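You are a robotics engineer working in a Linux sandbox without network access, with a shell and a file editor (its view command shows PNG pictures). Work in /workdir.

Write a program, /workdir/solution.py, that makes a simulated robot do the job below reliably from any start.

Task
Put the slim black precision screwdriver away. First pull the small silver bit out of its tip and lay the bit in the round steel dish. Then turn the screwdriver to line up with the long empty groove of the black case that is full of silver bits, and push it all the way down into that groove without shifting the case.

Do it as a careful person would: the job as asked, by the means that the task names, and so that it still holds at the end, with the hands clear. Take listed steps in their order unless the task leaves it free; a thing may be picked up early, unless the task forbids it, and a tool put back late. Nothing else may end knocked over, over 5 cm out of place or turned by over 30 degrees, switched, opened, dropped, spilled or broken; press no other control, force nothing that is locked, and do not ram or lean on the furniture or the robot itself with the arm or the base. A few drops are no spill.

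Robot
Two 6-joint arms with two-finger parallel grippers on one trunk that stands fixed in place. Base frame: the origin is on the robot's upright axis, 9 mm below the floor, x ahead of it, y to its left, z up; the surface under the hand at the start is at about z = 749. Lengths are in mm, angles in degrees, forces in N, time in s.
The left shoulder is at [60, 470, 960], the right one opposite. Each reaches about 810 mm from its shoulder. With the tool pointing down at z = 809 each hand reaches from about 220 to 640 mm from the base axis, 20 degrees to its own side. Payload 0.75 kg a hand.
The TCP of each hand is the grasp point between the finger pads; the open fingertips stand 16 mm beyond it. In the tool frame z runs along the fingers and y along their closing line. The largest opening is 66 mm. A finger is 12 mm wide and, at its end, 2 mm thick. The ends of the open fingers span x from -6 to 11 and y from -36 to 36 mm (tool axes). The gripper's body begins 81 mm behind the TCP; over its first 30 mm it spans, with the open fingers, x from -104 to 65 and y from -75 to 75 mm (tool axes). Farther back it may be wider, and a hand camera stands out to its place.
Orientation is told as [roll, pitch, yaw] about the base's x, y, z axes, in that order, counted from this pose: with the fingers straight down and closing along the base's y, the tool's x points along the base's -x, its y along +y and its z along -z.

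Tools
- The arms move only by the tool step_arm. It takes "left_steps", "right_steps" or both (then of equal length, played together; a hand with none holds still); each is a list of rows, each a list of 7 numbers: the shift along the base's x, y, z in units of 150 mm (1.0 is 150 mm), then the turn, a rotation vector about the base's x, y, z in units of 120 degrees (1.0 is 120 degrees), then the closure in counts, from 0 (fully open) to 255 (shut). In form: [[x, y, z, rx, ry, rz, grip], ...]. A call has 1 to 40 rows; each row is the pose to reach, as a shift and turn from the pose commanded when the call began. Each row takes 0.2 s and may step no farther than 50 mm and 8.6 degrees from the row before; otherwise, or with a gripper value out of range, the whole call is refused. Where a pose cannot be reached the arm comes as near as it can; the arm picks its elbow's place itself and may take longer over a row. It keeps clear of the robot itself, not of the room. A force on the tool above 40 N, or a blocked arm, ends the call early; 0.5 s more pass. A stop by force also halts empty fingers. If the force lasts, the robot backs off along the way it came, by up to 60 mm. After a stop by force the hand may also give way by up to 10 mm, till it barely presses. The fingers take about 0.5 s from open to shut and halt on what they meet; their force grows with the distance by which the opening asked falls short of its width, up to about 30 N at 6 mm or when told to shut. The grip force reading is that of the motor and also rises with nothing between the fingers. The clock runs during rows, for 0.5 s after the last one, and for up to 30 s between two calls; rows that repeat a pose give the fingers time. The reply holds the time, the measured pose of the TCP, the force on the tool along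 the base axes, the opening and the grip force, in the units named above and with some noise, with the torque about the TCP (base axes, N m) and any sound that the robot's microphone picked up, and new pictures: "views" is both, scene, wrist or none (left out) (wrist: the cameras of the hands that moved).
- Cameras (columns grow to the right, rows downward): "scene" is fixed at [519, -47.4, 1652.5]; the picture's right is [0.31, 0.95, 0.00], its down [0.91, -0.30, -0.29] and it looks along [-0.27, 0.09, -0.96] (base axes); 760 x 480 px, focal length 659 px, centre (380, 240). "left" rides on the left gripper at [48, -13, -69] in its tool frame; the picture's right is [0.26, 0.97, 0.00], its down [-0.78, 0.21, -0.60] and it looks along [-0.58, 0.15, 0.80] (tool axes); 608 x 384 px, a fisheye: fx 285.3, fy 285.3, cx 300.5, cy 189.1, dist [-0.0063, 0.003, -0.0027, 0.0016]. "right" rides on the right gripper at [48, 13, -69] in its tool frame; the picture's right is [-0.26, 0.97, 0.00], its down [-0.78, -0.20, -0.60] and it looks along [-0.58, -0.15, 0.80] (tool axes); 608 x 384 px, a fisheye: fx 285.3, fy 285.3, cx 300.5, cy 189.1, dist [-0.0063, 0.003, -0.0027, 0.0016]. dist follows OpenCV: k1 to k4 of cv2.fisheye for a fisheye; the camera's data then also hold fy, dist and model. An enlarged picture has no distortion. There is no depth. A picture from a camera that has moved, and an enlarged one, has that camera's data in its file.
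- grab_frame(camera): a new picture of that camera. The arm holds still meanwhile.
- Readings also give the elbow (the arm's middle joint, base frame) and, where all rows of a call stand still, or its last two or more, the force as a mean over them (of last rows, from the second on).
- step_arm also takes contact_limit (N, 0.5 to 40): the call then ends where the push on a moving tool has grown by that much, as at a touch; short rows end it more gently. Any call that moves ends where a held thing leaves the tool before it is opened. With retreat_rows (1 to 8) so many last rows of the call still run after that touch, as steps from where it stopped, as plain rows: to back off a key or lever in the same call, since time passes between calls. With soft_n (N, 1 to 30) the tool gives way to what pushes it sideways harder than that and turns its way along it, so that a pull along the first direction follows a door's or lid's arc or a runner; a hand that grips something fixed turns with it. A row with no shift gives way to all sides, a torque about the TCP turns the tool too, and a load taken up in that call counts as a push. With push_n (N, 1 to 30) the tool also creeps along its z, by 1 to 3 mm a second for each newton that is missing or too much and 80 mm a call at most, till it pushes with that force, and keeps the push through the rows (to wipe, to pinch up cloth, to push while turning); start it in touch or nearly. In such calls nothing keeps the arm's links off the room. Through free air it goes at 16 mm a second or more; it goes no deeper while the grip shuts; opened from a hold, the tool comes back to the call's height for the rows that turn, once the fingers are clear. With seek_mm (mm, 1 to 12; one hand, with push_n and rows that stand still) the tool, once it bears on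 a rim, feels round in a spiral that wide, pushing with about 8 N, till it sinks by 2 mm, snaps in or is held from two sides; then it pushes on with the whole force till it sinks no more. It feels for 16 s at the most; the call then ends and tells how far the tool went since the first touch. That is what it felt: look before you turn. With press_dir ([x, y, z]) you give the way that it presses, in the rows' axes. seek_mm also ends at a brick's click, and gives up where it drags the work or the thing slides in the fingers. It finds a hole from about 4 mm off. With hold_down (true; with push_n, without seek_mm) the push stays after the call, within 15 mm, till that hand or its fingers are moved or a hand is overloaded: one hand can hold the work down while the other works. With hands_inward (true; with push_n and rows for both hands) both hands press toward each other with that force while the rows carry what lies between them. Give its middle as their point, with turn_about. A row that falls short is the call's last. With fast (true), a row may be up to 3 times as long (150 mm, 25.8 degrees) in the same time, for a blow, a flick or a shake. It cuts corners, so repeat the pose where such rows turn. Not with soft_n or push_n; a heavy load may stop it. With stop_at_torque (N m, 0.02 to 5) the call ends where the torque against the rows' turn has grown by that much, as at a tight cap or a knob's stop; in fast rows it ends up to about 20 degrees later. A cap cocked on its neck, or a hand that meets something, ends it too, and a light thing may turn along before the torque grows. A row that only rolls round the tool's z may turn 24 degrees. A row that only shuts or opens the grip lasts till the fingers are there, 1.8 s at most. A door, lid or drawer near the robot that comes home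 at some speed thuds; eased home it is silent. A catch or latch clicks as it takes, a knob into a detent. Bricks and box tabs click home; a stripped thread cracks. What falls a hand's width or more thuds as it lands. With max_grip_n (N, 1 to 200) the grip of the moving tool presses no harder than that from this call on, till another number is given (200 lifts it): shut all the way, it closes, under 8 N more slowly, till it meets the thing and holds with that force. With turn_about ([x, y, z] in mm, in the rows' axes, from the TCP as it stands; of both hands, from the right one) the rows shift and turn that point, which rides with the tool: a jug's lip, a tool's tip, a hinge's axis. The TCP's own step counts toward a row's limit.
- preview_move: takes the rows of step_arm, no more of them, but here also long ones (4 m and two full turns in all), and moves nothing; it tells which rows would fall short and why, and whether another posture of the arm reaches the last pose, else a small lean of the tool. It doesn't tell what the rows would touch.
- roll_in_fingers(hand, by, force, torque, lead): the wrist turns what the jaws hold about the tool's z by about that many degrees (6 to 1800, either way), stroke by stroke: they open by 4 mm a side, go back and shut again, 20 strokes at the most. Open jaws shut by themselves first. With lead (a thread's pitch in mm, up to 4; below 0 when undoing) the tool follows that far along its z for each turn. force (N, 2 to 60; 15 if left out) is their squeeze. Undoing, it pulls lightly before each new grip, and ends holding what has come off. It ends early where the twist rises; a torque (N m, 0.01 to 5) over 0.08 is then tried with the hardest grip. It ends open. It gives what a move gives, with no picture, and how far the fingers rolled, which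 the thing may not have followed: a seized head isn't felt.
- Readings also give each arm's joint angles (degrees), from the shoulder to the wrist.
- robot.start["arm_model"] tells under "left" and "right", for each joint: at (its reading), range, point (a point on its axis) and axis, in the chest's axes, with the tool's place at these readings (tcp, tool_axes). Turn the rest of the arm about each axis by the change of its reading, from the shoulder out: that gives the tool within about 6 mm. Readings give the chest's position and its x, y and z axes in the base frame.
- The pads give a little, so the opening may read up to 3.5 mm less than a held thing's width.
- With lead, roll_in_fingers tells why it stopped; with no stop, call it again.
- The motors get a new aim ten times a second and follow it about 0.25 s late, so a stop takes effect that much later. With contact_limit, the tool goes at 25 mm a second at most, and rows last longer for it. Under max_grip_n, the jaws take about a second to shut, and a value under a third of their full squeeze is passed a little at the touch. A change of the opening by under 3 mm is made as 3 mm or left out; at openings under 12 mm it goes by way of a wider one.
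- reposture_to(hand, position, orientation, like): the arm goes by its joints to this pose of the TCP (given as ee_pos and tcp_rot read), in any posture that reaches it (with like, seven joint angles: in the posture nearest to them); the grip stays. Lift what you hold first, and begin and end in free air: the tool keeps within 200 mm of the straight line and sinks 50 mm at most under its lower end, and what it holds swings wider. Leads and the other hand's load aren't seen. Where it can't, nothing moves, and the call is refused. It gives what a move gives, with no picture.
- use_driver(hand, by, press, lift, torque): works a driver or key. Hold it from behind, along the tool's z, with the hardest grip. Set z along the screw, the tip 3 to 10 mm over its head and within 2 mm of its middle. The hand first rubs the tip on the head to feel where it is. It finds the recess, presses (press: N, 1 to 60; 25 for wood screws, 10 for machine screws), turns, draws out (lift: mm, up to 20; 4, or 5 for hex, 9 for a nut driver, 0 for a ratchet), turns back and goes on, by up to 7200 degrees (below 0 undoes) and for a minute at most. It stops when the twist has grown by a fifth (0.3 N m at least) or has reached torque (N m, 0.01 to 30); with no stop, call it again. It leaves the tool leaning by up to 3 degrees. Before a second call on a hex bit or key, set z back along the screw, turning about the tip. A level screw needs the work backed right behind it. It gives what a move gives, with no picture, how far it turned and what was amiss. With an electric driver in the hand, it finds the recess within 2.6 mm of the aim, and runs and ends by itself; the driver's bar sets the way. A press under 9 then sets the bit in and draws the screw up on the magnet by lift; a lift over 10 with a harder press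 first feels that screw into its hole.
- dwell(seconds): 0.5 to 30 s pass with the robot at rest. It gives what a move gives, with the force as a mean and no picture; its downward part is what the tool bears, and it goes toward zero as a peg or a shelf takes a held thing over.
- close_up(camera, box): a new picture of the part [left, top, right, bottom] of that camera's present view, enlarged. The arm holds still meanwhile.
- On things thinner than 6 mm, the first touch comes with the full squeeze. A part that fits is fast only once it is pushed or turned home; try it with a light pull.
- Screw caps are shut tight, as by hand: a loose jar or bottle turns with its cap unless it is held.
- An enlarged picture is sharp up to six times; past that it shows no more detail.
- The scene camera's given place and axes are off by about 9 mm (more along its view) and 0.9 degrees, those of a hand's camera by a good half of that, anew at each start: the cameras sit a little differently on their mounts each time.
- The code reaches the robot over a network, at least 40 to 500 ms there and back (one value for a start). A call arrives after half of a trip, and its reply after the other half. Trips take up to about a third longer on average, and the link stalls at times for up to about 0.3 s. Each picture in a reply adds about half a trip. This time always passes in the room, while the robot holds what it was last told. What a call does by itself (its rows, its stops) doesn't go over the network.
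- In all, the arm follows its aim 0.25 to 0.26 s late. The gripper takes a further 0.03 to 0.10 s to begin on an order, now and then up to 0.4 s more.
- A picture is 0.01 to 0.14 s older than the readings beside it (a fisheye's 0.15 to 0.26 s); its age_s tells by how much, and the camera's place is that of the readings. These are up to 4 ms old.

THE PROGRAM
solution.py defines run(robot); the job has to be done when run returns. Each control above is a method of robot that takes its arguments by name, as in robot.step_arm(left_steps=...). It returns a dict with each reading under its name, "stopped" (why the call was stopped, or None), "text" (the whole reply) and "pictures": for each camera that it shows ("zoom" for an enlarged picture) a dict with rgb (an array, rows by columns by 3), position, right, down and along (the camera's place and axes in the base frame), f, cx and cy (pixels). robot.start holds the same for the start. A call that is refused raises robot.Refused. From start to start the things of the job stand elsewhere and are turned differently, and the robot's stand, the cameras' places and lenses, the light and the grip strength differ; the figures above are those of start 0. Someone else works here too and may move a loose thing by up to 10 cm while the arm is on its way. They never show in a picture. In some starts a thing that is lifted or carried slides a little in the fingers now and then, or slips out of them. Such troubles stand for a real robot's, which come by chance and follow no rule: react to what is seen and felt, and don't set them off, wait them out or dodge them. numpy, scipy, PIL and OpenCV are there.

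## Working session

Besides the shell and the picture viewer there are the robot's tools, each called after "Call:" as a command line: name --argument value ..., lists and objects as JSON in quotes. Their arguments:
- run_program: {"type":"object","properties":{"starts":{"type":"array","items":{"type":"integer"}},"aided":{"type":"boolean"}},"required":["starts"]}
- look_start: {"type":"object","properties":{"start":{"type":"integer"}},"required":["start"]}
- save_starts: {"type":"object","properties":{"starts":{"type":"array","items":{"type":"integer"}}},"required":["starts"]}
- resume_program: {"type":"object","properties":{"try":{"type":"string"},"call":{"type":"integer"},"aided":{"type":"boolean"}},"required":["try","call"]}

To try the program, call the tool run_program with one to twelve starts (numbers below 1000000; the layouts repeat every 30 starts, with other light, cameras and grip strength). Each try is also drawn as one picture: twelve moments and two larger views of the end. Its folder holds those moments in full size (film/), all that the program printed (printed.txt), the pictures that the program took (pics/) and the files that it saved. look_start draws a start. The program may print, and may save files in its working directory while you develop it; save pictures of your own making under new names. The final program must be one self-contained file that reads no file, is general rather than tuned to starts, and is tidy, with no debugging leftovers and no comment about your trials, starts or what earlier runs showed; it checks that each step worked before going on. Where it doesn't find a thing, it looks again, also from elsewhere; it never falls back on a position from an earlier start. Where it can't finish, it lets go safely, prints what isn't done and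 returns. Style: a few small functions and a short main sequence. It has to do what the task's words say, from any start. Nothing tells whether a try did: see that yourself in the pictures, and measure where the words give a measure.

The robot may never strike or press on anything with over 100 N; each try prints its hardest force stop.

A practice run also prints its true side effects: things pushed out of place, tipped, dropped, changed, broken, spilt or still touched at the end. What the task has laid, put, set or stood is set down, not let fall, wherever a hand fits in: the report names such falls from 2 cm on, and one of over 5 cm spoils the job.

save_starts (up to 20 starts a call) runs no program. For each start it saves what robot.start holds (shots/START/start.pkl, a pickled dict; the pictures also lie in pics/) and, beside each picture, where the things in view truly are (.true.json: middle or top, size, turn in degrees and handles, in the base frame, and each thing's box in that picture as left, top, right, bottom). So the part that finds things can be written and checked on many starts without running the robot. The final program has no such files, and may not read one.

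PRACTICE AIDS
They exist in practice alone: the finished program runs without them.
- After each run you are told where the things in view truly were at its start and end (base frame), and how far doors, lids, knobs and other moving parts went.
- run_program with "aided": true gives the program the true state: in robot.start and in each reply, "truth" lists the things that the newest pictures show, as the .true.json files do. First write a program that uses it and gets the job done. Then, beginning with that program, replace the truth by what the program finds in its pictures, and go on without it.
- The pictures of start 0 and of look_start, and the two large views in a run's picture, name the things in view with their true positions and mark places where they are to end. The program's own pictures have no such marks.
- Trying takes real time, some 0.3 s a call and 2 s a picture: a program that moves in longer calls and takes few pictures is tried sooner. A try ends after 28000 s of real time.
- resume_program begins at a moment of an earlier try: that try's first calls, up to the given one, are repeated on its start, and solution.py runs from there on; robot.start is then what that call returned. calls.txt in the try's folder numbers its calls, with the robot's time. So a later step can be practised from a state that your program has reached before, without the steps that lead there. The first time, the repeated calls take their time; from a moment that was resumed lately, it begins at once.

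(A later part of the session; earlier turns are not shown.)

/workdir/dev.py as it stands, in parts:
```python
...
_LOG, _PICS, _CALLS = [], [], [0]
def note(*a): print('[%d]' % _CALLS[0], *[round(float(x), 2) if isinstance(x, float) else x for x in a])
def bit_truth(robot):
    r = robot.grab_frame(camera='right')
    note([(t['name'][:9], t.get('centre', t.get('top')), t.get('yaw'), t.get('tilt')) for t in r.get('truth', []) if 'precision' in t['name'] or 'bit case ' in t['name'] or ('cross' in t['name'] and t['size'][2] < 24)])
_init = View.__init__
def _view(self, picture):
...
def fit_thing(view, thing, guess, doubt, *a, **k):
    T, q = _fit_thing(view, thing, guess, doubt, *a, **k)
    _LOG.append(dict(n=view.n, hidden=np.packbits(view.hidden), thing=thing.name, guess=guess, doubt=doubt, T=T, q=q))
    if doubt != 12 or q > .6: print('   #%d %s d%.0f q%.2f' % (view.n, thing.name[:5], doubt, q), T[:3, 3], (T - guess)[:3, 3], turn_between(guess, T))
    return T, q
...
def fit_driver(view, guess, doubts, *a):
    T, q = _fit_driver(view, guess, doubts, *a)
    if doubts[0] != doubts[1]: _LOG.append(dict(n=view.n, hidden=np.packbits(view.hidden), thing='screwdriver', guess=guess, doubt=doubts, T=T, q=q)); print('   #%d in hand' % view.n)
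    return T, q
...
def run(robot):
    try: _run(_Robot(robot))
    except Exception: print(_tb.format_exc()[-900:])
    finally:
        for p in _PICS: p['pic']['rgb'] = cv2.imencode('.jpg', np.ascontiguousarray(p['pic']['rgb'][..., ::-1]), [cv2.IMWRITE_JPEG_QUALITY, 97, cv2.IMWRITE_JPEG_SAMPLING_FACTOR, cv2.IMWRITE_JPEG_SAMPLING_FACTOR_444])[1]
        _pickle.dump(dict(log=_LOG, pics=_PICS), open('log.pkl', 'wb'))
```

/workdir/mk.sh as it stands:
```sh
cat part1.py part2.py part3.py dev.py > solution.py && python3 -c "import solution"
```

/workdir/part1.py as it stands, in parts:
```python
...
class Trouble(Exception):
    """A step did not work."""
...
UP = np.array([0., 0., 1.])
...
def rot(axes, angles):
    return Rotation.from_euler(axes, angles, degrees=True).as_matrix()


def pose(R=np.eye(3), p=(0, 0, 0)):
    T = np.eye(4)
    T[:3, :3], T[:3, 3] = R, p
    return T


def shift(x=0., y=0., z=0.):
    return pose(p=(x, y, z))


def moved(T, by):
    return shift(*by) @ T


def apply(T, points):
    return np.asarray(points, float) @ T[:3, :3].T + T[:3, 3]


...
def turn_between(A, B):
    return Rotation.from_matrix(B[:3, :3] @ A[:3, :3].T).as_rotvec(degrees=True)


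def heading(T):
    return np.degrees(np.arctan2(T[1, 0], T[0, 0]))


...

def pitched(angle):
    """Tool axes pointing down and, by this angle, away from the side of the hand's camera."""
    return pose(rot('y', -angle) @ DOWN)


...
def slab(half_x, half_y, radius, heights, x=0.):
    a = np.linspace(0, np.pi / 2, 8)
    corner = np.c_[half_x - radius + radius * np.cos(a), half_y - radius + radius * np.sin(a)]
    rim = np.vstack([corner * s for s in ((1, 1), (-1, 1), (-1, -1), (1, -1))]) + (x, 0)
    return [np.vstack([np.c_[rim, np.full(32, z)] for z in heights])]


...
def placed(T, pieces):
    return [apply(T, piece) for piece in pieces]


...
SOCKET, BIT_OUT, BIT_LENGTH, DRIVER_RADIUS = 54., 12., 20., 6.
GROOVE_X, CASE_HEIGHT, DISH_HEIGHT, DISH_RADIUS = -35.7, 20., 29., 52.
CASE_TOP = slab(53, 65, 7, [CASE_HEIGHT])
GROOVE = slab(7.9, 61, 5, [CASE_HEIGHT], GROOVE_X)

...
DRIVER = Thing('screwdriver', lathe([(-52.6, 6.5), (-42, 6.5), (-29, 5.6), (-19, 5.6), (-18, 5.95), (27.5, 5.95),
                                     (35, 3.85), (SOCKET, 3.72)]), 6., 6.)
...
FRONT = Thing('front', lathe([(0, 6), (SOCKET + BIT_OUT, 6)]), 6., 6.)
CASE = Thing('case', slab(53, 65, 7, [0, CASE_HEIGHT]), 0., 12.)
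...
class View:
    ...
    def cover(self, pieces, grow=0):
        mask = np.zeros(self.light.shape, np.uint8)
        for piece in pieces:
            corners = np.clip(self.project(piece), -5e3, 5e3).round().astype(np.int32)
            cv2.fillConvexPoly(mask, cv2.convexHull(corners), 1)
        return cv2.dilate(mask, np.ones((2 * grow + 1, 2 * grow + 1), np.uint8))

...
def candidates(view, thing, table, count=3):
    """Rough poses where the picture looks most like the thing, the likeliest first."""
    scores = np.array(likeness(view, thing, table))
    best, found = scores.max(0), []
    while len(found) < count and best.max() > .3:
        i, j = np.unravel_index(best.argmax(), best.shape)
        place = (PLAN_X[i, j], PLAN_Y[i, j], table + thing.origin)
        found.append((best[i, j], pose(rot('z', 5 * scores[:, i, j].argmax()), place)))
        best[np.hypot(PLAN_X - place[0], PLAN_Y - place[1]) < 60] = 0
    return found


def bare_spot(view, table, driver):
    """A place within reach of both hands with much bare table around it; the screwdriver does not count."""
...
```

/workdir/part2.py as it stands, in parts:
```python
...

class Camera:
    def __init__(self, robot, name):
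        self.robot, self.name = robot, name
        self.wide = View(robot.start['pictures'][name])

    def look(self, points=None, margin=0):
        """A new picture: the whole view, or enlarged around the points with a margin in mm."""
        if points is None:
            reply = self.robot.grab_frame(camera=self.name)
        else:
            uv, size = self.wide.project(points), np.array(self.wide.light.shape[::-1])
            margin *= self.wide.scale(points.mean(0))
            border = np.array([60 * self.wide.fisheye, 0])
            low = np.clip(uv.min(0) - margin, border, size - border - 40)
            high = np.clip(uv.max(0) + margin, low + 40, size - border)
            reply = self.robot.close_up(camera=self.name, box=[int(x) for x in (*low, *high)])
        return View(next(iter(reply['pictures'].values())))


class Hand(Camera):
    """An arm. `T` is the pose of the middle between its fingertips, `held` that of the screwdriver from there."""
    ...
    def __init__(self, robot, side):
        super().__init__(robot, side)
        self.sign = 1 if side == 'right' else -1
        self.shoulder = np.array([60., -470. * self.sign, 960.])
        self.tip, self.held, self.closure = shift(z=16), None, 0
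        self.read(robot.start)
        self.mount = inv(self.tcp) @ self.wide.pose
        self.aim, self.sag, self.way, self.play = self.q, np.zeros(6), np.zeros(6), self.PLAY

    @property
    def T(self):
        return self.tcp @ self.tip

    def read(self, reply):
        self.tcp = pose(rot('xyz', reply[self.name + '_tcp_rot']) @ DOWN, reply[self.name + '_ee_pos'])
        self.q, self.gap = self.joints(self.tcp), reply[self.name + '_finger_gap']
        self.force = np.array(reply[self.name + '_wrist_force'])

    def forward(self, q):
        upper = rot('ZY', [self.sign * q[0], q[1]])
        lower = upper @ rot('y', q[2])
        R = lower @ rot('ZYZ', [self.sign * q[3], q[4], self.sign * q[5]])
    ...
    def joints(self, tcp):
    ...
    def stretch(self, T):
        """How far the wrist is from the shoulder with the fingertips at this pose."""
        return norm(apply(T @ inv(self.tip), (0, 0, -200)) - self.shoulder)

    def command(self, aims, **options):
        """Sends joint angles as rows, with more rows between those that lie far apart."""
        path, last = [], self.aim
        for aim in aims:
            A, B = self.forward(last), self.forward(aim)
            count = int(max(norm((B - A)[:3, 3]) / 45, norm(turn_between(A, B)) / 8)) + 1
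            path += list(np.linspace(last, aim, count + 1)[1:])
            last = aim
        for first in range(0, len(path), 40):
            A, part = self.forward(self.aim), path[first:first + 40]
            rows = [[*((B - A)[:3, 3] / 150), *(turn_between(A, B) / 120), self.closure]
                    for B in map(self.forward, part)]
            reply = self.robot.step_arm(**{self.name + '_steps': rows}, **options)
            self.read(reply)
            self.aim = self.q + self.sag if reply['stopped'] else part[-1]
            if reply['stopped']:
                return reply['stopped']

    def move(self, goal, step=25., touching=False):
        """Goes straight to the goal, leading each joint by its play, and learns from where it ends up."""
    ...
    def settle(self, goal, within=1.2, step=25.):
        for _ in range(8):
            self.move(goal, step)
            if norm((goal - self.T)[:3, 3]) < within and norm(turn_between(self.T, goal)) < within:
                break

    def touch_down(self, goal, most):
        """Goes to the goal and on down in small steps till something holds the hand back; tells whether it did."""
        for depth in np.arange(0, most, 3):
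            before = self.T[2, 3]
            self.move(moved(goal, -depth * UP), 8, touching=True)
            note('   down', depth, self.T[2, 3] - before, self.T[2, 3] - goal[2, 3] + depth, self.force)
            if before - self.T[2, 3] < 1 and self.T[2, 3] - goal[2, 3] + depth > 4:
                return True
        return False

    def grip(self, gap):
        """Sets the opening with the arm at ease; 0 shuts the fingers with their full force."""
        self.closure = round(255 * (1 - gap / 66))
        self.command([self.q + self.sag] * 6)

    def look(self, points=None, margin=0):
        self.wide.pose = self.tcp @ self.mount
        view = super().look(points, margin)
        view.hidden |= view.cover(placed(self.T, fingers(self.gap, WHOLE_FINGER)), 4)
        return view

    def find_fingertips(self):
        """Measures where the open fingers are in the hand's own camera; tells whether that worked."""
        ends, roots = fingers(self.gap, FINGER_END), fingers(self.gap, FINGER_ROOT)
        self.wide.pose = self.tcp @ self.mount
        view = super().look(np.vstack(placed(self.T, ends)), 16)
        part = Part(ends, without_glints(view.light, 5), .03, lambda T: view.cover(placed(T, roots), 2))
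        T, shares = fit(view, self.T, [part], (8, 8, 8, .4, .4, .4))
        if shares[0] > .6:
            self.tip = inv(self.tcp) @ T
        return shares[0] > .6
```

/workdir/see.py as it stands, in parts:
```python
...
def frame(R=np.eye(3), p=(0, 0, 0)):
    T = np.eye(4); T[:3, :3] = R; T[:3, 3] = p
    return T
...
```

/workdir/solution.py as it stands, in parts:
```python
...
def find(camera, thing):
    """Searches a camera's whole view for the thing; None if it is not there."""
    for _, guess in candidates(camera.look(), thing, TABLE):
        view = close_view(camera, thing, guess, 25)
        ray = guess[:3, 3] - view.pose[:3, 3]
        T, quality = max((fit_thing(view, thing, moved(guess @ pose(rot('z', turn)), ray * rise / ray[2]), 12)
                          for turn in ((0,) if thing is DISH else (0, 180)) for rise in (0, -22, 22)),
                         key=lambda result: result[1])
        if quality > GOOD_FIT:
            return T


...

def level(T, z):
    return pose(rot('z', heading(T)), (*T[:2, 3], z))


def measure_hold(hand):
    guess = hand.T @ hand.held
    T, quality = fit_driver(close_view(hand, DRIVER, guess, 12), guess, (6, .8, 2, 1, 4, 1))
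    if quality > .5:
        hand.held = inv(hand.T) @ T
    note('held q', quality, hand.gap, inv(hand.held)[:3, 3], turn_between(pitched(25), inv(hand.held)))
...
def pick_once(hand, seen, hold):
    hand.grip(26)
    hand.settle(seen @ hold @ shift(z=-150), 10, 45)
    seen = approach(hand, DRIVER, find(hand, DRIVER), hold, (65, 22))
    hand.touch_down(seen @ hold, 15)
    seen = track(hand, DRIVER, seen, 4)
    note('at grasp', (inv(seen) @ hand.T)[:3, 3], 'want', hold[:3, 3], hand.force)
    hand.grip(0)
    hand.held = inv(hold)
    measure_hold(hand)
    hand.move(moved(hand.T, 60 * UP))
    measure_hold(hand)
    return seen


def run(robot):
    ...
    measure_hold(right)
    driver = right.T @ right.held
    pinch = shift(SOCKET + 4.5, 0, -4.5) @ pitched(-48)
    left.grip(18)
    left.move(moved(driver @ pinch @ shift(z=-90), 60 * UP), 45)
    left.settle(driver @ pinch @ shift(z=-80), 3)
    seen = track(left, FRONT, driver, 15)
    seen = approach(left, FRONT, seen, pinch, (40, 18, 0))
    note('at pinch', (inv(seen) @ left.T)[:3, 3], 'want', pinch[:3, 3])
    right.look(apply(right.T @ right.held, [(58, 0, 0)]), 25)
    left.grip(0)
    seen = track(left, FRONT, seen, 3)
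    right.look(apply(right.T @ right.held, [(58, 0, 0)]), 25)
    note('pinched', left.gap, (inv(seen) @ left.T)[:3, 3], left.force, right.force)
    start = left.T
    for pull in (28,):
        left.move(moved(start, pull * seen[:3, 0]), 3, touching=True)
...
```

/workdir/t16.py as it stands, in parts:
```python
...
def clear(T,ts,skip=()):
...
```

```bash
cd /workdir && cp part3.py part3_old.py && python3 - <<'E'
s=open('part1.py').read()
s=s.replace("GROOVE_X, CASE_HEIGHT, DISH_HEIGHT, DISH_RADIUS = -35.7, 20., 29., 52.","GROOVE_X, CASE_HEIGHT = -35.8, 20.\nDISH_FLOOR, DISH_HEIGHT, DISH_RADIUS = 14., 29., 52.")
s=s.replace("GROOVE = slab(7.9, 61, 5, [CASE_HEIGHT], GROOVE_X)","GROOVE = slab(7.6, 61, 5, [CASE_HEIGHT], GROOVE_X)")
s=s.replace('''def pitched(angle):''','''def level(T, z):
    return pose(rot('z', heading(T)), (*T[:2, 3], z))


def apart(A, B):
    return norm((A - B)[:3, 3])


def pitched(angle):''')
open('part1.py','w').write(s)
s=open('part2.py').read()
s=s.replace('''class Camera:
    def __init__(self, robot, name):
        self.robot, self.name = robot, name
''','''class Camera:
    """`table` is the table's height as this camera has it: a rough figure till it is measured."""

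    def __init__(self, robot, name):
        self.robot, self.name, self.table, self.held = robot, name, 740., None
''')
s=s.replace("self.tip, self.held, self.closure = shift(z=16), None, 0","self.tip, self.closure = shift(z=16), 0")
s=s.replace('''    def read(self, reply):''','''    @property
    def loaded(self):
        return self.closure == 255 and self.gap > .8

    def read(self, reply):''')
s=s.replace('''    def command(self, aims''','''    def strain(self, T):
        """How far a pose lies outside what the arm reaches with ease."""
        q = self.joints(T @ inv(self.tip))
        return max(self.stretch(T) - 560, 0) + 5 * max(20 - q[4], abs(q[3]) - 140, abs(q[5]) - 140, 0)

    def within_reach(self, T):
        inward = self.shoulder - apply(T @ inv(self.tip), (0, 0, -200))
        return moved(T, inward * max(1 - 580 / norm(inward), 0))

    def command(self, aims''')
s=s.replace('''        """Measures where the open fingers are in the hand's own camera; tells whether that worked."""''','''        """Where the open fingers are from the TCP, by the hand's own camera, and how well that fits."""''')
s=s.replace('''        if shares[0] > .6:
            self.tip = inv(self.tcp) @ T
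        return shares[0] > .6
''','''        return inv(self.tcp) @ T, shares[0]
''')
s=s.replace('''        """Goes to the goal and on down in small steps till something holds the hand back; tells whether it did."""''','''        """Goes to the goal and on down in small steps till something holds the hand back."""''')
s=s.replace('''                return True
        return False
''','''                return
        raise Trouble(f'the {self.name} hand felt nothing under it')
''')
s=s.replace("if norm((goal - self.T)[:3, 3]) < within and","if apart(goal, self.T) < within and")
s=s.replace("max(norm((B - A)[:3, 3]) / 45,","max(apart(A, B) / 45,")
open('part2.py','w').write(s)
E
cat > part3.py <<'E'


# ---------------------------------------------------------------- finding things

GOOD_FIT, FAIR_FIT = .62, .48


class Job:
    """The cameras and hands, where the things were last seen, and a bare spot on the table to work over."""

    def __init__(self, robot):
        self.scene, self.left, self.right = Camera(robot, 'scene'), Hand(robot, 'left'), Hand(robot, 'right')
        self.robot, self.hands = robot, (self.left, self.right)
        self.places, self.spot = {}, None


def picture(camera, thing, T=None, margin=0):
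    """The camera's whole view, or a close one of the thing at a pose."""
    view = camera.look(None if T is None else np.vstack(placed(T, thing.shape)), margin)
    if camera.held is not None and thing is not DRIVER:
        view.hidden |= view.cover(placed(camera.T @ camera.held, DRIVER.shape), 8)
    return view


def best(results):
    return max(results, key=lambda result: result[1])


def find(camera, thing):
    """Searches a camera's whole view for the thing; None if it is not there."""
    for guess in candidates(picture(camera, thing), thing, camera.table):
        view = picture(camera, thing, guess, 25)
        ray = guess[:3, 3] - view.pose[:3, 3]
        T, quality = best(fit_thing(view, thing, moved(guess @ pose(rot('z', turn)), ray * rise / ray[2]), 12)
                          for turn in ((0,) if thing is DISH else (0, 180)) for rise in (0, -22, 22))
        if quality > GOOD_FIT:
            return T


def track(hand, thing, seen, doubt):
    """Measures the thing again where it was seen."""
    T, quality = fit_thing(picture(hand, thing, seen, 12 + doubt), thing, seen, doubt)
    if quality < GOOD_FIT:
        other = None if thing is FRONT else find(hand, thing)
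        if other is not None and apart(other, seen) < 15 + doubt:
            return other
        if other is not None or quality < FAIR_FIT:
            raise Trouble(f'the {thing.name} is no longer where the {hand.name} hand saw it')
    return T


def locate(job, thing):
    """Roughly where the thing lies: as last seen, else by the scene camera, else by the hands' cameras."""
    if thing.name not in job.places:
        for hand in job.hands:
            park(hand)
        T = find(job.scene, thing)
        for hand in job.hands:
            for side in (250, 50):
                if T is None:
                    hand.move(shift(340, -side * hand.sign, hand.table + 150) @ pitched(0), 45)
                    T = find(hand, thing)
            park(hand)
        if T is None:
            raise Trouble(f'the {thing.name} is nowhere to be seen')
        job.places[thing.name] = T
    return job.places[thing.name]


def sight(job, hand, thing, viewpoint):
    """Finds the thing with the hand's camera, from a viewpoint in the thing's frame or from others near it."""
    start = level(locate(job, thing), hand.table + thing.origin) @ viewpoint
    for aside, rise in ((0, 0), (-50, 30), (50, 70)):
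        hand.settle(hand.within_reach(moved(start @ shift(y=aside), rise * UP)), 10, 25 if hand.loaded else 45)
        T = find(hand, thing)
        if T is not None:
            job.places[thing.name] = T
            return T
    del job.places[thing.name]
    raise Trouble(f'the {hand.name} hand does not see the {thing.name}')


def approach(hand, thing, seen, stations):
    """Goes through poses given in the thing's frame and measures the thing anew at each."""
    for station in stations:
        before = hand.T
        hand.settle(seen @ station, 1 + apart(station, stations[-1]) / 15)
        seen = track(hand, thing, seen, min(2 + apart(hand.T, before) / 8, 15))
    return seen


# ---------------------------------------------------------------- handling

def rise(hand):
    """Brings the hand up clear of everything on the table."""
    missing = hand.table + 90 - hand.T[2, 3]
    if missing > 0:
        hand.move(hand.within_reach(moved(hand.T, missing * UP)))


def park(hand):
    """Takes the hand aside; with a load it stays over the table."""
    x, y, height = (340, 330, 100) if hand.loaded else (240, 510, 200)
    goal = shift(x, -y * hand.sign, hand.table + height) @ pitched(25 if hand.held is not None else 0)
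    if apart(goal, hand.T) > 40:
        rise(hand)
        hand.move(goal, 25 if hand.loaded else 45)


def grasp(pitch):
    """The fingertips' pose on the screwdriver, in its frame."""
    return shift(-8, 0, 5 * np.sin(np.radians(pitch)) - DRIVER_RADIUS) @ pitched(pitch)


HOLD = grasp(25)
PINCH = shift(SOCKET + 4.5, 0, -4.5) @ pitched(-48)


def measure_hold(hand):
    """Checks that the screwdriver is in the hand and measures how it sits there."""
    if not 9 < hand.gap < 14:
        raise Trouble(f'the screwdriver is not in the {hand.name} hand')
    guess = hand.T @ hand.held
    T, quality = fit_driver(picture(hand, DRIVER, guess, 12), guess, (6, .8, 2, 1, 4, 1))
    if quality > .7:
        hand.held = inv(hand.T) @ T
    note('held q', quality, hand.gap, inv(inv(hand.T) @ T)[:3, 3], turn_between(pitched(25), inv(inv(hand.T) @ T)))


def pick_up(job, hand, hold):
    hand.grip(66)
    seen = sight(job, hand, DRIVER, shift(-75, 0, 115) @ pitched(8))
    if hand.strain(seen @ hold) > 35:
        raise Trouble(f'the {hand.name} hand cannot reach the screwdriver')
    hand.grip(26)
    seen = approach(hand, DRIVER, seen, [hold @ shift(z=-distance) for distance in (65, 22)])
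    hand.touch_down(seen @ hold, 18)
    seen = track(hand, DRIVER, seen, 4)
    note('at grasp', (inv(seen) @ hand.T)[:3, 3], 'want', hold[:3, 3], hand.force)
    if apart(seen @ hold, hand.T) > 9:
        raise Trouble(f'the {hand.name} hand missed the screwdriver')
    hand.table = hand.T[2, 3] - 2
    hand.grip(0)
    hand.held = inv(hold)
    hand.move(moved(hand.T, 45 * UP))
    measure_hold(hand)


def put_down(job, hand):
    """Sets the screwdriver down on the bare spot, pointing away from the robot."""
    place = shift(*job.spot[:2], hand.table + DRIVER_RADIUS)
    hand.settle(moved(place, 45 * UP) @ inv(hand.held), 4)
    hand.touch_down(moved(place, 15 * UP) @ inv(hand.held), 48)
    job.places[DRIVER.name], hand.held = hand.T @ hand.held, None
    hand.grip(26)
    park(hand)


def take_driver(job):
    """Gets the screwdriver into the right hand; if that cannot grip it well, it is moved to the bare spot first."""
    right = job.right
    if right.held is not None and apart(inv(right.held), HOLD) > 14:
        put_down(job, right)
    if right.held is None:
        driver = level(locate(job, DRIVER), right.table)
        if right.strain(driver @ HOLD) > 8:
            hand, hold = min(((hand, grasp(pitch)) for pitch in (25, 35, 5) for hand in job.hands),
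                             key=lambda choice: choice[0].strain(driver @ choice[1]))
            park(job.left if hand is right else right)
            pick_up(job, hand, hold)
            put_down(job, hand)
        park(job.left)
        pick_up(job, right, HOLD)


# ---------------------------------------------------------------- the steps

def look_around(job):
    for thing in (DRIVER, CASE, DISH):
        locate(job, thing)
    job.spot = bare_spot(job.scene.look(), job.scene.table, locate(job, DRIVER))


def measure_fingers(job):
    """Each hand looks at its fingertips against the table, at several places if something dark is behind them."""
    for hand in job.hands:
        results = []
        for x, y in ((310, -370 * hand.sign), job.spot[:2] - (30, 0), (330, -280 * hand.sign), (300, -150 * hand.sign)):
            hand.move(shift(x, y, hand.table + 85) @ pitched(0), 45)
            results.append(hand.find_fingertips())
            note('tips', hand.name, results[-1][0][:3, 3], results[-1][1])
            if best(results)[1] > .85:
                break
        park(hand)
        if best(results)[1] < GOOD_FIT:
            raise Trouble(f'the {hand.name} hand does not make out its fingertips')
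        hand.tip = best(results)[0]


def present_bit(job):
    """Holds the screwdriver out to the left hand and returns its pose as that hand sees it."""
    left, right = job.hands
    right.settle(pose(rot('z', 75), (*job.spot[:2], right.table + 75)) @ inv(right.held), 3)
    measure_hold(right)
    driver = right.T @ right.held
    left.grip(18)
    if apart(left.T, driver @ PINCH) > 150:
        left.move(moved(driver @ PINCH @ shift(z=-90), 60 * UP), 45)
    left.settle(driver @ PINCH @ shift(z=-80), 3)
    view = picture(left, FRONT, driver, 40)
    seen, quality = best(fit_thing(view, FRONT, driver @ shift(x, y), 15) for x in (0, -20, 20) for y in (0, -20, 20))
    if quality < GOOD_FIT:
        raise Trouble('the left hand does not see the tip of the screwdriver')
    return seen


def pull_bit(job):
    take_driver(job)
    left = job.left
    seen = approach(left, FRONT, present_bit(job), [PINCH @ shift(z=-distance) for distance in (40, 18, 0)])
    note('at pinch', (inv(seen) @ left.T)[:3, 3], 'want', PINCH[:3, 3])
    left.grip(0)
    note('pinched', left.gap)
    if left.loaded and left.gap < 5:
        left.move(moved(left.T, 28 * seen[:3, 0]), 3, touching=True)
        seen = track(left, FRONT, seen, 6)
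        note('pulled', left.gap, (inv(seen) @ left.T)[:3, 3])
        if left.loaded and apart(seen @ PINCH, left.T) > 15:
            return
    left.grip(18)
    left.move(left.T @ shift(z=-80))
    raise Trouble('the bit did not come out')


def lay_bit(job):
    left, right = job.hands
    dish = locate(job, DISH)
    lack = 170 - norm((dish - right.T)[:2, 3])
    if lack > 0:
        right.move(moved(right.T, lack * rot('z', 75) @ (-1, 0, 0)))
    x, y, _ = dish[:3, 3] - left.shoulder
    place = pose(rot('z', np.degrees(np.arctan2(y, x)) + 120), DISH_FLOOR * UP) @ pitched(-30)
    dish = sight(job, left, DISH, place @ shift(-15, 0, -95))
    dish = approach(left, DISH, dish, [place @ shift(z=-45)])
    left.touch_down(moved(dish @ place, 15 * UP), 42)
    note('in dish', left.gap, (left.T - dish)[:3, 3])
    truth(job.robot, 'left')
    left.grip(14)
    left.move(left.T @ shift(z=-45))
    picture(left, DISH, dish, -15)
    park(left)


def lay_driver(job):
    take_driver(job)
    right = job.right
    seat = shift(GROOVE_X, 0, CASE_HEIGHT + DRIVER_RADIUS) @ pose(rot('z', 90))
    case = sight(job, right, CASE, seat @ shift(-60, -20, 90) @ inv(right.held))
    for offset in ((-15, -5, 30), (-2, 0, 12)):
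        measure_hold(right)
        case = approach(right, CASE, case, [seat @ shift(*offset) @ inv(right.held)])
    measure_hold(right)
    over = case @ seat @ shift(-2, 0, 9) @ inv(right.held)
    right.settle(over, 1)
    truth(job.robot, 'right')
    right.touch_down(moved(over, -3 * UP), 27)
    note('touched', (inv(case @ seat) @ right.T @ right.held)[:3, 3])
    truth(job.robot, 'right')
    right.settle(moved(over, (right.T[2, 3] + 3 - over[2, 3]) * UP), .8)
    truth(job.robot, 'right')
    right.held = None
    right.grip(17)
    truth(job.robot, 'right')
    job.places[CASE.name] = case
    rise(right)


def push_driver(job):
    right = job.right
    right.grip(50)
    push = shift(GROOVE_X, 0, CASE_HEIGHT) @ pitched(0)
    case = sight(job, right, CASE, shift(20, 0, 100) @ push)
    case = approach(right, CASE, case, [shift(z=height) @ push for height in (40, 15)])
    for across in (0, -12.5):
        goal = case @ shift(across, 0, 9) @ push
        right.settle(goal, 1)
        right.touch_down(moved(goal, -3 * UP), 33)
        note('felt', (inv(case) @ right.T)[:3, 3], right.force)
        truth(job.robot, 'right')
        if not across:
            right.move(moved(right.T, -14 * UP), 4, touching=True)
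            note('pushed', (inv(case) @ right.T)[:3, 3], right.force)
            truth(job.robot, 'right')
        right.move(goal)
    park(right)
    picture(job.scene, CASE, case, 25)


def recover(job):
    """After a step went wrong: notes what has left the hands and lifts them clear."""
    reply = job.robot.dwell(seconds=1)
    for hand in job.hands:
        hand.read(reply)
        if hand.held is not None and not hand.loaded:
            job.places[DRIVER.name], hand.held = hand.T @ hand.held, None
        rise(hand)


def persist(step, job, tries):
    for left_over in reversed(range(tries)):
        try:
            return step(job)
        except Trouble as trouble:
            print(f'{step.__name__}: {trouble}')
            if not left_over:
                raise
            recover(job)


def run(robot):
    job = Job(robot)
    for step in (look_around, measure_fingers, pull_bit, lay_bit, lay_driver, push_driver):
        note('==', step.__name__)
        persist(step, job, 8 if step in (pull_bit, lay_driver) else 2)
E
python3 - <<'E'
s=open('/workdir/part1.py').read()
s=s.replace("found.append((best[i, j], pose(rot('z', 5 * scores[:, i, j].argmax()), place)))","found.append(pose(rot('z', 5 * scores[:, i, j].argmax()), place))")
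open('/workdir/part1.py','w').write(s)
s=open('/workdir/dev.py').read()
s=s.replace('''def note(*a): print('[%d]' % _CALLS[0], *[round(float(x), 2) if isinstance(x, float) else x for x in a])''','''import builtins as _b, io as _io
_NOTES = _io.StringIO()
def _p(*a): _b.print(*a, file=_NOTES)
def print(*a): _b.print('[%d]' % _CALLS[0], *[str(x)[:900 if 'Traceback' in str(x) or 'File' in str(x) else 110] for x in a]); _p('[%d] PRINT' % _CALLS[0], *a)
def note(*a): _p('[%d]' % _CALLS[0], *[round(float(x), 2) if isinstance(x, float) else x for x in a])''')
a=s.index('def bit_truth'); b=s.index('_init = View')
s=s[:a]+'''def truth(robot, cam):
    if 'truth' not in robot._r.start: return
    r = robot.grab_frame(camera=cam); ts = r.get('truth', [])
    g = [t for t in ts if t['name'] == 'bit case groove']; d = [t for t in ts if 'precision' in t['name']]
    if g and d and cam == 'right':
        G = pose(rot('z', (g[0]['yaw'] - 90) % 180), g[0]['top'])
        note('TRUE driver in groove frame', apply(inv(G), d[0]['centre']) + (0, 0, 7), d[0]['tilt'], 'groove', g[0]['top'], g[0]['yaw'])
    else: note('TRUE', [(t['name'][:9], t.get('centre', t.get('top')), t.get('tilt')) for t in ts if 'precision' in t['name'] or 'dish' in t['name'] or ('bit' in t['name'] and 'case' not in t['name'] and t['size'][2] < 24 and t.get('tilt', 0) > 45)])
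'''+s[b:]
s=s.replace("if doubt != 12 or q > .6: print(","if doubt not in (12, 15) or q > .6: _p(").replace("print('   #%d in hand' % view.n)","_p('   #%d in hand' % view.n)")
s=s.replace("        _pickle.dump(","        open('notes.txt', 'w').write(_NOTES.getvalue())\n        _pickle.dump(")
open('/workdir/dev.py','w').write(s)
E
sh mk.sh
```

```text
(no output)
```

Call:
run_program --starts '[4,5,8]' --aided true

```text
start 4: the program ran to its end; ended at 233 s after 182 calls; force stops 0; side effects: none; picture: runs/024_start4/film.png
truly, at the start (base frame, mm): precision screwdriver middle [459.0, -21.0, 753.0], turned 2.0 degrees; steel parts dish middle [404.0, 241.0, 761.0], turned 173.0 degrees; bit case groove top [358.0, -162.0, 753.0], turned 162.0 degrees; nut socket bit middle [416.0, -235.0, 768.0], turned 162.0 degrees; nut socket bit middle [402.0, -231.0, 768.0], turned 162.0 degrees; kitchen scale tare button middle [548.0, -307.0, 766.0], slid to -0.0 (shut 0.0, open 2.0); thick hex bit middle [420.0, -225.0, 768.0], turned 162.0 degrees; nut socket bit middle [389.0, -226.0, 768.0], turned 162.0 degrees; thick hex bit middle [406.0, -221.0, 768.0], turned 162.0 degrees; nut socket bit middle [375.0, -222.0, 767.0], turned 162.0 degrees; thin hex bit middle [423.0, -215.0, 768.0], turned 162.0 degrees; thick hex bit middle [392.0, -216.0, 768.0], turned 162.0 degrees; thin hex bit middle [409.0, -210.0, 768.0], turned 162.0 degrees; nut socket bit middle [361.0, -217.0, 768.0], turned 162.0 degrees; thick hex bit middle [378.0, -211.0, 768.0], turned 162.0 degrees; thin hex bit middle [396.0, -206.0, 768.0], turned 162.0 degrees
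truly, at the end (base frame, mm): precision screwdriver middle [360.0, -160.0, 760.0], turned 76.0 degrees; steel parts dish middle [403.0, 241.0, 761.0], turned 173.0 degrees; bit case groove top [360.0, -159.0, 753.0], turned 161.0 degrees; cross-head bit middle [407.0, 237.0, 762.0], turned -2.0 degrees; nut socket bit middle [363.0, -215.0, 768.0], turned 161.0 degrees; nut socket bit middle [377.0, -220.0, 767.0], turned 161.0 degrees; nut socket bit middle [390.0, -224.0, 767.0], turned 161.0 degrees; nut socket bit middle [404.0, -229.0, 767.0], turned 161.0 degrees; nut socket bit middle [418.0, -234.0, 767.0], turned 161.0 degrees; thick hex bit middle [366.0, -205.0, 768.0], turned 161.0 degrees; thick hex bit middle [380.0, -209.0, 768.0], turned 161.0 degrees; thick hex bit middle [394.0, -214.0, 768.0], turned 161.0 degrees; thick hex bit middle [408.0, -219.0, 768.0], turned 161.0 degrees; thick hex bit middle [421.0, -223.0, 768.0], turned 161.0 degrees; thin hex bit middle [370.0, -194.0, 768.0], turned 161.0 degrees; thin hex bit middle [384.0, -199.0, 768.0], turned 161.0 degrees
truly, parts that move: kitchen scale tare button slides from 0 (shut) to 2 (open) mm: -0 at the start, -0 to -0 on the way, -0 at the end
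[40] pull_bit: the screwdriver is no longer where the right hand saw it

start 5: the program ran to its end; ended at 196 s after 148 calls; force stops 0; side effects: none; picture: runs/024_start5/film.png
truly, at the start (base frame, mm): precision screwdriver middle [465.0, -5.0, 742.0], turned 0.0 degrees; steel parts dish middle [430.0, 117.0, 750.0], turned -116.0 degrees; bit case groove top [360.0, -142.0, 743.0], turned 160.0 degrees; nut socket bit middle [389.0, -207.0, 757.0], turned 160.0 degrees; nut socket bit middle [403.0, -212.0, 757.0], turned 160.0 degrees; nut socket bit middle [375.0, -203.0, 757.0], turned 160.0 degrees; nut socket bit middle [416.0, -217.0, 757.0], turned 160.0 degrees; nut socket bit middle [362.0, -198.0, 757.0], turned 160.0 degrees; thick hex bit middle [365.0, -187.0, 757.0], turned 160.0 degrees; nut socket bit middle [408.0, -156.0, 757.0], turned 160.0 degrees; nut socket bit middle [394.0, -151.0, 757.0], turned 160.0 degrees; nut socket bit middle [380.0, -146.0, 757.0], turned 160.0 degrees; bit case middle [393.0, -154.0, 746.0], turned 160.0 degrees; kitchen scale tare button middle [546.0, -293.0, 755.0], slid to -0.0 (shut 0.0, open 2.0); kitchen scale middle [637.0, -245.0, 745.0], turned -95.0 degrees; spare chassis middle [601.0, -51.0, 744.0], turned -5.0 degrees
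truly, at the end (base frame, mm): precision screwdriver middle [362.0, -142.0, 749.0], turned 73.0 degrees; steel parts dish middle [429.0, 117.0, 750.0], turned -116.0 degrees; bit case groove top [362.0, -140.0, 743.0], turned 160.0 degrees; nut socket bit middle [364.0, -196.0, 757.0], turned 160.0 degrees; nut socket bit middle [377.0, -201.0, 757.0], turned 160.0 degrees; nut socket bit middle [391.0, -206.0, 757.0], turned 160.0 degrees; nut socket bit middle [405.0, -210.0, 757.0], turned 160.0 degrees; nut socket bit middle [418.0, -215.0, 757.0], turned 160.0 degrees; thick hex bit middle [367.0, -185.0, 757.0], turned 160.0 degrees; thick hex bit middle [381.0, -190.0, 757.0], turned 160.0 degrees; thick hex bit middle [395.0, -195.0, 757.0], turned 160.0 degrees; thick hex bit middle [408.0, -200.0, 757.0], turned 160.0 degrees; thick hex bit middle [422.0, -205.0, 757.0], turned 160.0 degrees; thin hex bit middle [371.0, -175.0, 757.0], turned 160.0 degrees; thin hex bit middle [385.0, -180.0, 757.0], turned 160.0 degrees; thin hex bit middle [398.0, -185.0, 757.0], turned 160.0 degrees
truly, parts that move: kitchen scale tare button slides from 0 (shut) to 2 (open) mm: -0 at the start, -0 to -0 on the way, -0 at the end; checker test button slides from 0 (shut) to 2 (open) mm: -0 at the start, -0 to -0 on the way, -0 at the end; charger start button slides from 0 (shut) to 2 (open) mm: -0 at the start, -0 to -0 on the way, -0 at the end

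start 8: the program ran to its end; ended at 277 s after 253 calls; force stops 0; side effects: none; picture: runs/024_start8/film.png
truly, at the start (base frame, mm): precision screwdriver middle [455.0, -10.0, 747.0], turned -2.0 degrees; steel parts dish middle [373.0, 168.0, 755.0], turned -87.0 degrees; bit case groove top [345.0, -143.0, 747.0], turned 158.0 degrees; kitchen scale tare button middle [527.0, -300.0, 760.0], slid to -0.0 (shut 0.0, open 2.0); nut socket bit middle [399.0, -220.0, 762.0], turned 158.0 degrees; nut socket bit middle [386.0, -215.0, 762.0], turned 158.0 degrees; thick hex bit middle [403.0, -210.0, 762.0], turned 158.0 degrees; nut socket bit middle [373.0, -210.0, 762.0], turned 158.0 degrees; pointed bit middle [382.0, -108.0, 762.0], turned 158.0 degrees; thick hex bit middle [390.0, -205.0, 762.0], turned 158.0 degrees; thin hex bit middle [408.0, -200.0, 762.0], turned 158.0 degrees; pointed bit middle [396.0, -113.0, 762.0], turned 158.0 degrees; nut socket bit middle [359.0, -204.0, 761.0], turned 158.0 degrees; thick hex bit middle [377.0, -199.0, 762.0], turned 158.0 degrees; thin hex bit middle [394.0, -195.0, 762.0], turned 158.0 degrees; flat-tip bit middle [412.0, -190.0, 762.0], turned 158.0 degrees
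truly, at the end (base frame, mm): precision screwdriver middle [349.0, -143.0, 754.0], turned 158.0 degrees; steel parts dish middle [373.0, 168.0, 755.0], turned -87.0 degrees; bit case groove top [351.0, -142.0, 747.0], turned 158.0 degrees; nut socket bit middle [364.0, -203.0, 761.0], turned 158.0 degrees; nut socket bit middle [350.0, -197.0, 761.0], turned 158.0 degrees; nut socket bit middle [377.0, -208.0, 761.0], turned 158.0 degrees; nut socket bit middle [391.0, -214.0, 761.0], turned 158.0 degrees; nut socket bit middle [404.0, -219.0, 761.0], turned 158.0 degrees; thick hex bit middle [368.0, -193.0, 762.0], turned 158.0 degrees; thick hex bit middle [354.0, -187.0, 762.0], turned 158.0 degrees; thick hex bit middle [381.0, -198.0, 762.0], turned 158.0 degrees; thick hex bit middle [395.0, -204.0, 762.0], turned 158.0 degrees; thick hex bit middle [408.0, -209.0, 762.0], turned 158.0 degrees; thin hex bit middle [372.0, -183.0, 762.0], turned 158.0 degrees; thin hex bit middle [359.0, -177.0, 762.0], turned 158.0 degrees; thin hex bit middle [385.0, -188.0, 762.0], turned 158.0 degrees
truly, parts that move: kitchen scale tare button slides from 0 (shut) to 2 (open) mm: -0 at the start, -0 to -0 on the way, -0 at the end
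[110] lay_driver: the case is no longer where the right hand saw it
[127] lay_driver: the case is no longer where the right hand saw it
[142] lay_driver: the case is no longer where the right hand saw it
[156] lay_driver: the case is no longer where the right hand saw it
[175] lay_driver: the case is no longer where the right hand saw it
[189] lay_driver: the case is no longer where the right hand saw it
```

```bash
cd /workdir && for s in 4 5; do echo "#### $s"; sed -n '/== lay_driver/,$p' runs/024_start$s/notes.txt | cut -c1-150; done; echo "#### 8"; sed -n '/== lay_driver/,$p' runs/024_start8/notes.txt | head -8;  tail -32 runs/024_start8/notes.txt | cut -c1-150
```

```text
#### 4
[108] == lay_driver
   #42 case d12 q0.68 [ 405.2 -165.5  743.4] [ 6.7 -2.   3.5] [ 2.  -4.6  0.5]
   #42 case d12 q0.68 [ 405.2 -165.5  743.4] [  6.8  18.6 -18.5] [ 2.  -4.6  0.5]
   #43 in hand
[117] held q 0.97 11.6 [-7.1  0.1 -4.6] [ 1.1 -0.8 -0.5]
   #44 case d15 q0.75 [ 400.5 -177.2  743.3] [ -4.7 -11.7  -0.2] [-2.4  0.5 -1.1]
   #45 in hand
[124] held q 0.36 11.6 [-1.1  0.9 -6.4] [-2.5 -1.9  0.4]
   #46 case d4 q0.73 [ 399.  -175.8  743.4] [-1.5  1.4  0.2] [ 0.2 -0.4  0.2]
   #47 in hand
[128] held q 0.3 11.6 [-6.7  1.3 -4.3] [-2.9  3.3 -0.5]
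[130] TRUE driver in groove frame [-2.2  0.3 27. ] 92 groove [358.0, -162.0, 753.0] 162.0
[131]    down 0 -3.04 -0.66 [-9.3 -9.   5.5]
[132]    down 3 -1.68 0.66 [-1.  -0.6  7.9]
[133]    down 6 -0.38 3.28 [-0.5 -2.8 10.8]
[134]    down 9 -0.17 6.11 [-5.6 -4.9 13.8]
[134] touched [ 0.  -1.2  3. ]
[135] TRUE driver in groove frame [ 0.3 -1.  22. ] 91 groove [358.0, -161.0, 753.0] 162.0
[141] TRUE driver in groove frame [-1.9 -0.6 24. ] 92 groove [358.0, -161.0, 753.0] 162.0
[143] TRUE driver in groove frame [-2.2  0.3 14. ] 91 groove [358.0, -161.0, 753.0] 162.0
[144] == push_driver
   #49 case d12 q0.97 [ 387.2 -151.5  739. ] [-5.3  6.  -1. ] [ 4.6 -1.4 -1.9]
   #49 case d12 q0.97 [ 387.2 -151.5  739. ] [-9.8  7.5 21. ] [ 4.7 -1.5 -1.9]
   #49 case d12 q0.97 [ 387.2 -151.5  739. ] [ -0.8   4.5 -23. ] [ 4.6 -1.4 -1.9]
   #50 case d11 q0.86 [ 388.4 -156.3  739.9] [ 1.3 -4.9  1. ] [-0.4 -0.1 -1.1]
   #51 case d5 q0.83 [ 388.2 -158.4  740.2] [-0.3 -2.1  0.2] [-0.2 -0.  -0.1]
[159]    down 0 -2.02 1.16 [4.3 4.4 4.6]
[160]    down 3 -4.42 -0.26 [-1.1 -0.5  5.6]
[161]    down 6 -1.8 0.94 [-7.5 -6.9  9.6]
[162]    down 9 -0.5 3.43 [ -7.6 -11.3  12.6]
[163]    down 12 -0.08 6.35 [ 7.7  5.8 20.2]
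[163] felt [-34.7   0.5  20.3] [ 7.7  5.8 20.2]
[164] TRUE driver in groove frame [-1.  -0.3 13. ] 90 groove [358.0, -161.0, 753.0] 162.0
[165] pushed [-32.9   2.2  20.2] [-0.7 -1.3 31.5]
[166] TRUE driver in groove frame [ 0.6 -1.9 13. ] 90 groove [358.0, -161.0, 753.0] 162.0
[173]    down 0 -3.6 -0.75 [-3.  -1.5  6. ]
[174]    down 3 -2.5 -0.25 [-2.4 -3.5  6.5]
[175]    down 6 -2.21 0.55 [-5.2 -4.3  7.8]
[176]    down 9 -0.18 3.37 [-1.  -0.6 13.2]
[177]    down 12 -0.2 6.17 [ 2.   3.2 21.5]
[177] felt [-46.9  -0.7  20.2] [ 2.   3.2 21.5]
[178] TRUE driver in groove frame [-0.9 -0.3 14. ] 91 groove [360.0, -159.0, 753.0] 161.0
#### 5
[71] == lay_driver
   #34 case d12 q0.74 [ 393.7 -142.4  742. ] [ 10.2 -17.9   6.8] [3.  3.3 9.2]
   #34 case d12 q0.69 [ 386.  -123.8  717.4] [  0.6 -19.8   4.2] [ 3.6 -0.2  7.9]
   #34 case d12 q0.74 [ 393.7 -142.5  742. ] [ 12.1   2.5 -15.1] [3.  3.3 9.2]
   #35 in hand
[81] held q 0.65 11.4 [-3.6 -0.4 -4.9] [ 1.5 -4.3  0.2]
   #36 case d15 q0.74 [ 394.2 -154.1  732.7] [  0.5 -11.6  -9.3] [-3.1 -2.2 -1.3]
   #37 in hand
[87] held q 0.4 11.4 [-6.2 -0.4 -2.2] [ 5.7 -2.9  1. ]
   #38 case d6 q0.72 [ 393.7 -156.   735.7] [-0.5 -1.9  3. ] [2.7 2.8 0.8]
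   #39 in hand
[96] held q 0.44 11.4 [-7.3  0.8 -2.7] [ 2.1 -2.7 -0.8]
[102] TRUE driver in groove frame [-2.2  0.3 30. ] 90 groove [360.0, -142.0, 743.0] 160.0
[103]    down 0 -0.95 2.09 [-0.2 -1.4  4.8]
[104]    down 3 -3.39 1.69 [-0.2 -2.2  5.6]
[105]    down 6 -1.92 2.78 [-1.  -1.7  7.8]
[106]    down 9 -0.47 5.31 [-5.8 -6.4 12.8]
[106] touched [-0.2 -1.2  2.4]
[107] TRUE driver in groove frame [-0.9 -0.3 24. ] 89 groove [360.0, -141.0, 743.0] 160.0
[112] TRUE driver in groove frame [-1.3  0.6 27. ] 90 groove [360.0, -142.0, 743.0] 160.0
[114] TRUE driver in groove frame [-2.2  0.3 13. ] 91 groove [360.0, -142.0, 743.0] 160.0
[115] == push_driver
   #41 case d12 q0.63 [ 394.8 -153.8  726.8] [ 3.8 -2.3 -8.4] [ 0.7 -3.5 -1.1]
   #41 case d12 q0.81 [ 393.4 -149.6  733.6] [-3.4  5.6 20.4] [ 2.9  1.2 -1.1]
   #42 case d10 q0.95 [ 395.  -155.2  732.9] [ 1.6 -5.6 -0.6] [-0.5  0.5 -0.5]
   #43 case d5 q0.85 [ 396.4 -156.4  733.1] [ 1.3 -1.1  0.1] [-0.3 -0.1 -0.3]
[128]    down 0 -2.22 0.56 [-13.  -11.6   3.9]
[129]    down 3 -2.81 0.75 [3.2 2.5 4.5]
[130]    down 6 -2.71 1.04 [2.7 2.4 6.9]
[131]    down 9 -0.09 3.95 [ 3.2  2.5 10.8]
[132]    down 12 -0.09 6.86 [ 0.2 -0.1 16. ]
[132] felt [-34.6   0.8  20.9] [ 0.2 -0.1 16. ]
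[133] TRUE driver in groove frame [-1.9 -0.7 13. ] 91 groove [360.0, -142.0, 743.0] 160.0
[134] pushed [-33.7   2.8  20.8] [-13.1 -13.6  23.9]
[135] TRUE driver in groove frame [-0.9 -0.3 13. ] 90 groove [361.0, -141.0, 743.0] 160.0
[139]    down 0 -3.22 -0.85 [-9.  -9.4  4.3]
[140]    down 3 -2.69 -0.54 [-8.2 -7.8  5.5]
[141]    down 6 -2.21 0.25 [ -8.1 -10.6   8.3]
[142]    down 9 0.01 3.26 [-10.4 -10.   12.9]
[143]    down 12 0.02 6.28 [ -9.2 -11.   16.6]
[143] felt [-47.4   0.4  20.3] [ -9.2 -11.   16.6]
[144] TRUE driver in groove frame [-1.9 -0.7 13. ] 91 groove [362.0, -140.0, 743.0] 160.0
#### 8
[81] == lay_driver
   #29 case d12 q0.61 [ 382.2 -159.3  739.7] [ 0.2  8.7 -7.3] [-1.9  0.6  4.7]
   #29 case d12 q0.96 [ 382.2 -159.3  739.8] [-10.2  -5.8  14.7] [-1.9  0.7  4.7]
   #30 in hand
[85] held q 0.6 11.5 [-11.9   0.3  -3.2] [ 0.1  2.2 -0.9]
   #31 case d13 q0.49 [ 394.2 -157.   732.8] [12.1  2.3 -7. ] [ 0.  -2.  -0.3]
   #36 in hand
[97] held q 0.28 11.5 [-10.6   0.5  -6.4] [ 0.1  3.6 -0.3]
   #86 in hand
[199] held q 0.22 11.5 [-8.3  0.  -6.1] [-0.5  0.9 -0.4]
   #87 case d6 q0.73 [ 389.2 -157.1  736.8] [ 1.7 -1.1  3.8] [ 0.5 -0.7  0. ]
   #88 in hand
[202] held q 0.36 11.5 [-12.5  -2.   -3.5] [-0.6  3.4  0.1]
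[205] TRUE driver in groove frame [ 1.7 -1.5 26. ] 93 groove [349.0, -143.0, 747.0] 158.0
[206]    down 0 0.19 2.44 [-7.3 -6.3 11. ]
[207]    down 3 0.05 5.49 [-5.5 -5.2 13.2]
[207] touched [ 0.8 -0.7  8.8]
[208] TRUE driver in groove frame [ 3.9 -1.7 26. ] 92 groove [350.0, -142.0, 747.0] 158.0
[214] TRUE driver in groove frame [ 1.7 -1.5 29. ] 93 groove [350.0, -142.0, 747.0] 158.0
[216] TRUE driver in groove frame [ 2.2 -0.2 14. ] 91 groove [350.0, -142.0, 747.0] 158.0
[217] == push_driver
   #90 case d12 q0.76 [ 392.4 -172.5  742.5] [ 1.4  3.  -4.6] [-2.4 -1.4  3.7]
   #90 case d12 q0.77 [ 392.4 -172.4  742.5] [-5.   9.7 17.4] [-2.4 -1.4  3.7]
   #90 case d12 q0.78 [ 392.4 -172.4  742.6] [  7.7  -3.6 -26.5] [-2.3 -1.5  3.7]
   #91 case d10 q0.94 [ 391.9 -169.4  743.5] [-0.5  3.1  1. ] [0.6 0.1 0.4]
   #92 case d5 q0.86 [ 390.5 -169.4  743.5] [-1.4 -0.1 -0.1] [-0.1  0.4  0. ]
[235]    down 0 -1.23 1.83 [ -9.9 -11.    4.3]
[236]    down 3 -2.51 2.32 [-1.7 -1.7  5.9]
[237]    down 6 -3.57 1.74 [-7.6 -7.7  6.5]
[238]    down 9 -0.02 4.73 [-3.7 -4.8 11.4]
[238] felt [-35.6   1.1  21.7] [-3.7 -4.8 11.4]
[239] TRUE driver in groove frame [ 2.2 -0.2 14. ] 91 groove [350.0, -142.0, 747.0] 158.0
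[240] pushed [-34.7   8.   21.7] [-3.7 -1.5 24.7]
[241] TRUE driver in groove frame [ 3.2  0.2 13. ] 90 groove [351.0, -142.0, 747.0] 158.0
[245]    down 0 -1.92 1.38 [-1.1  1.7  6.1]
[246]    down 3 -3.81 0.57 [-7.8 -8.9  4.6]
[247]    down 6 -1.74 1.84 [3.8 4.1 8.9]
[248]    down 9 0.0 4.84 [ 2.8  2.2 12. ]
[248] felt [-48.3   2.2  21.9] [ 2.8  2.2 12. ]
[249] TRUE driver in groove frame [-1.7  1.5 14. ] 91 groove [351.0, -142.0, 747.0] 158.0
```

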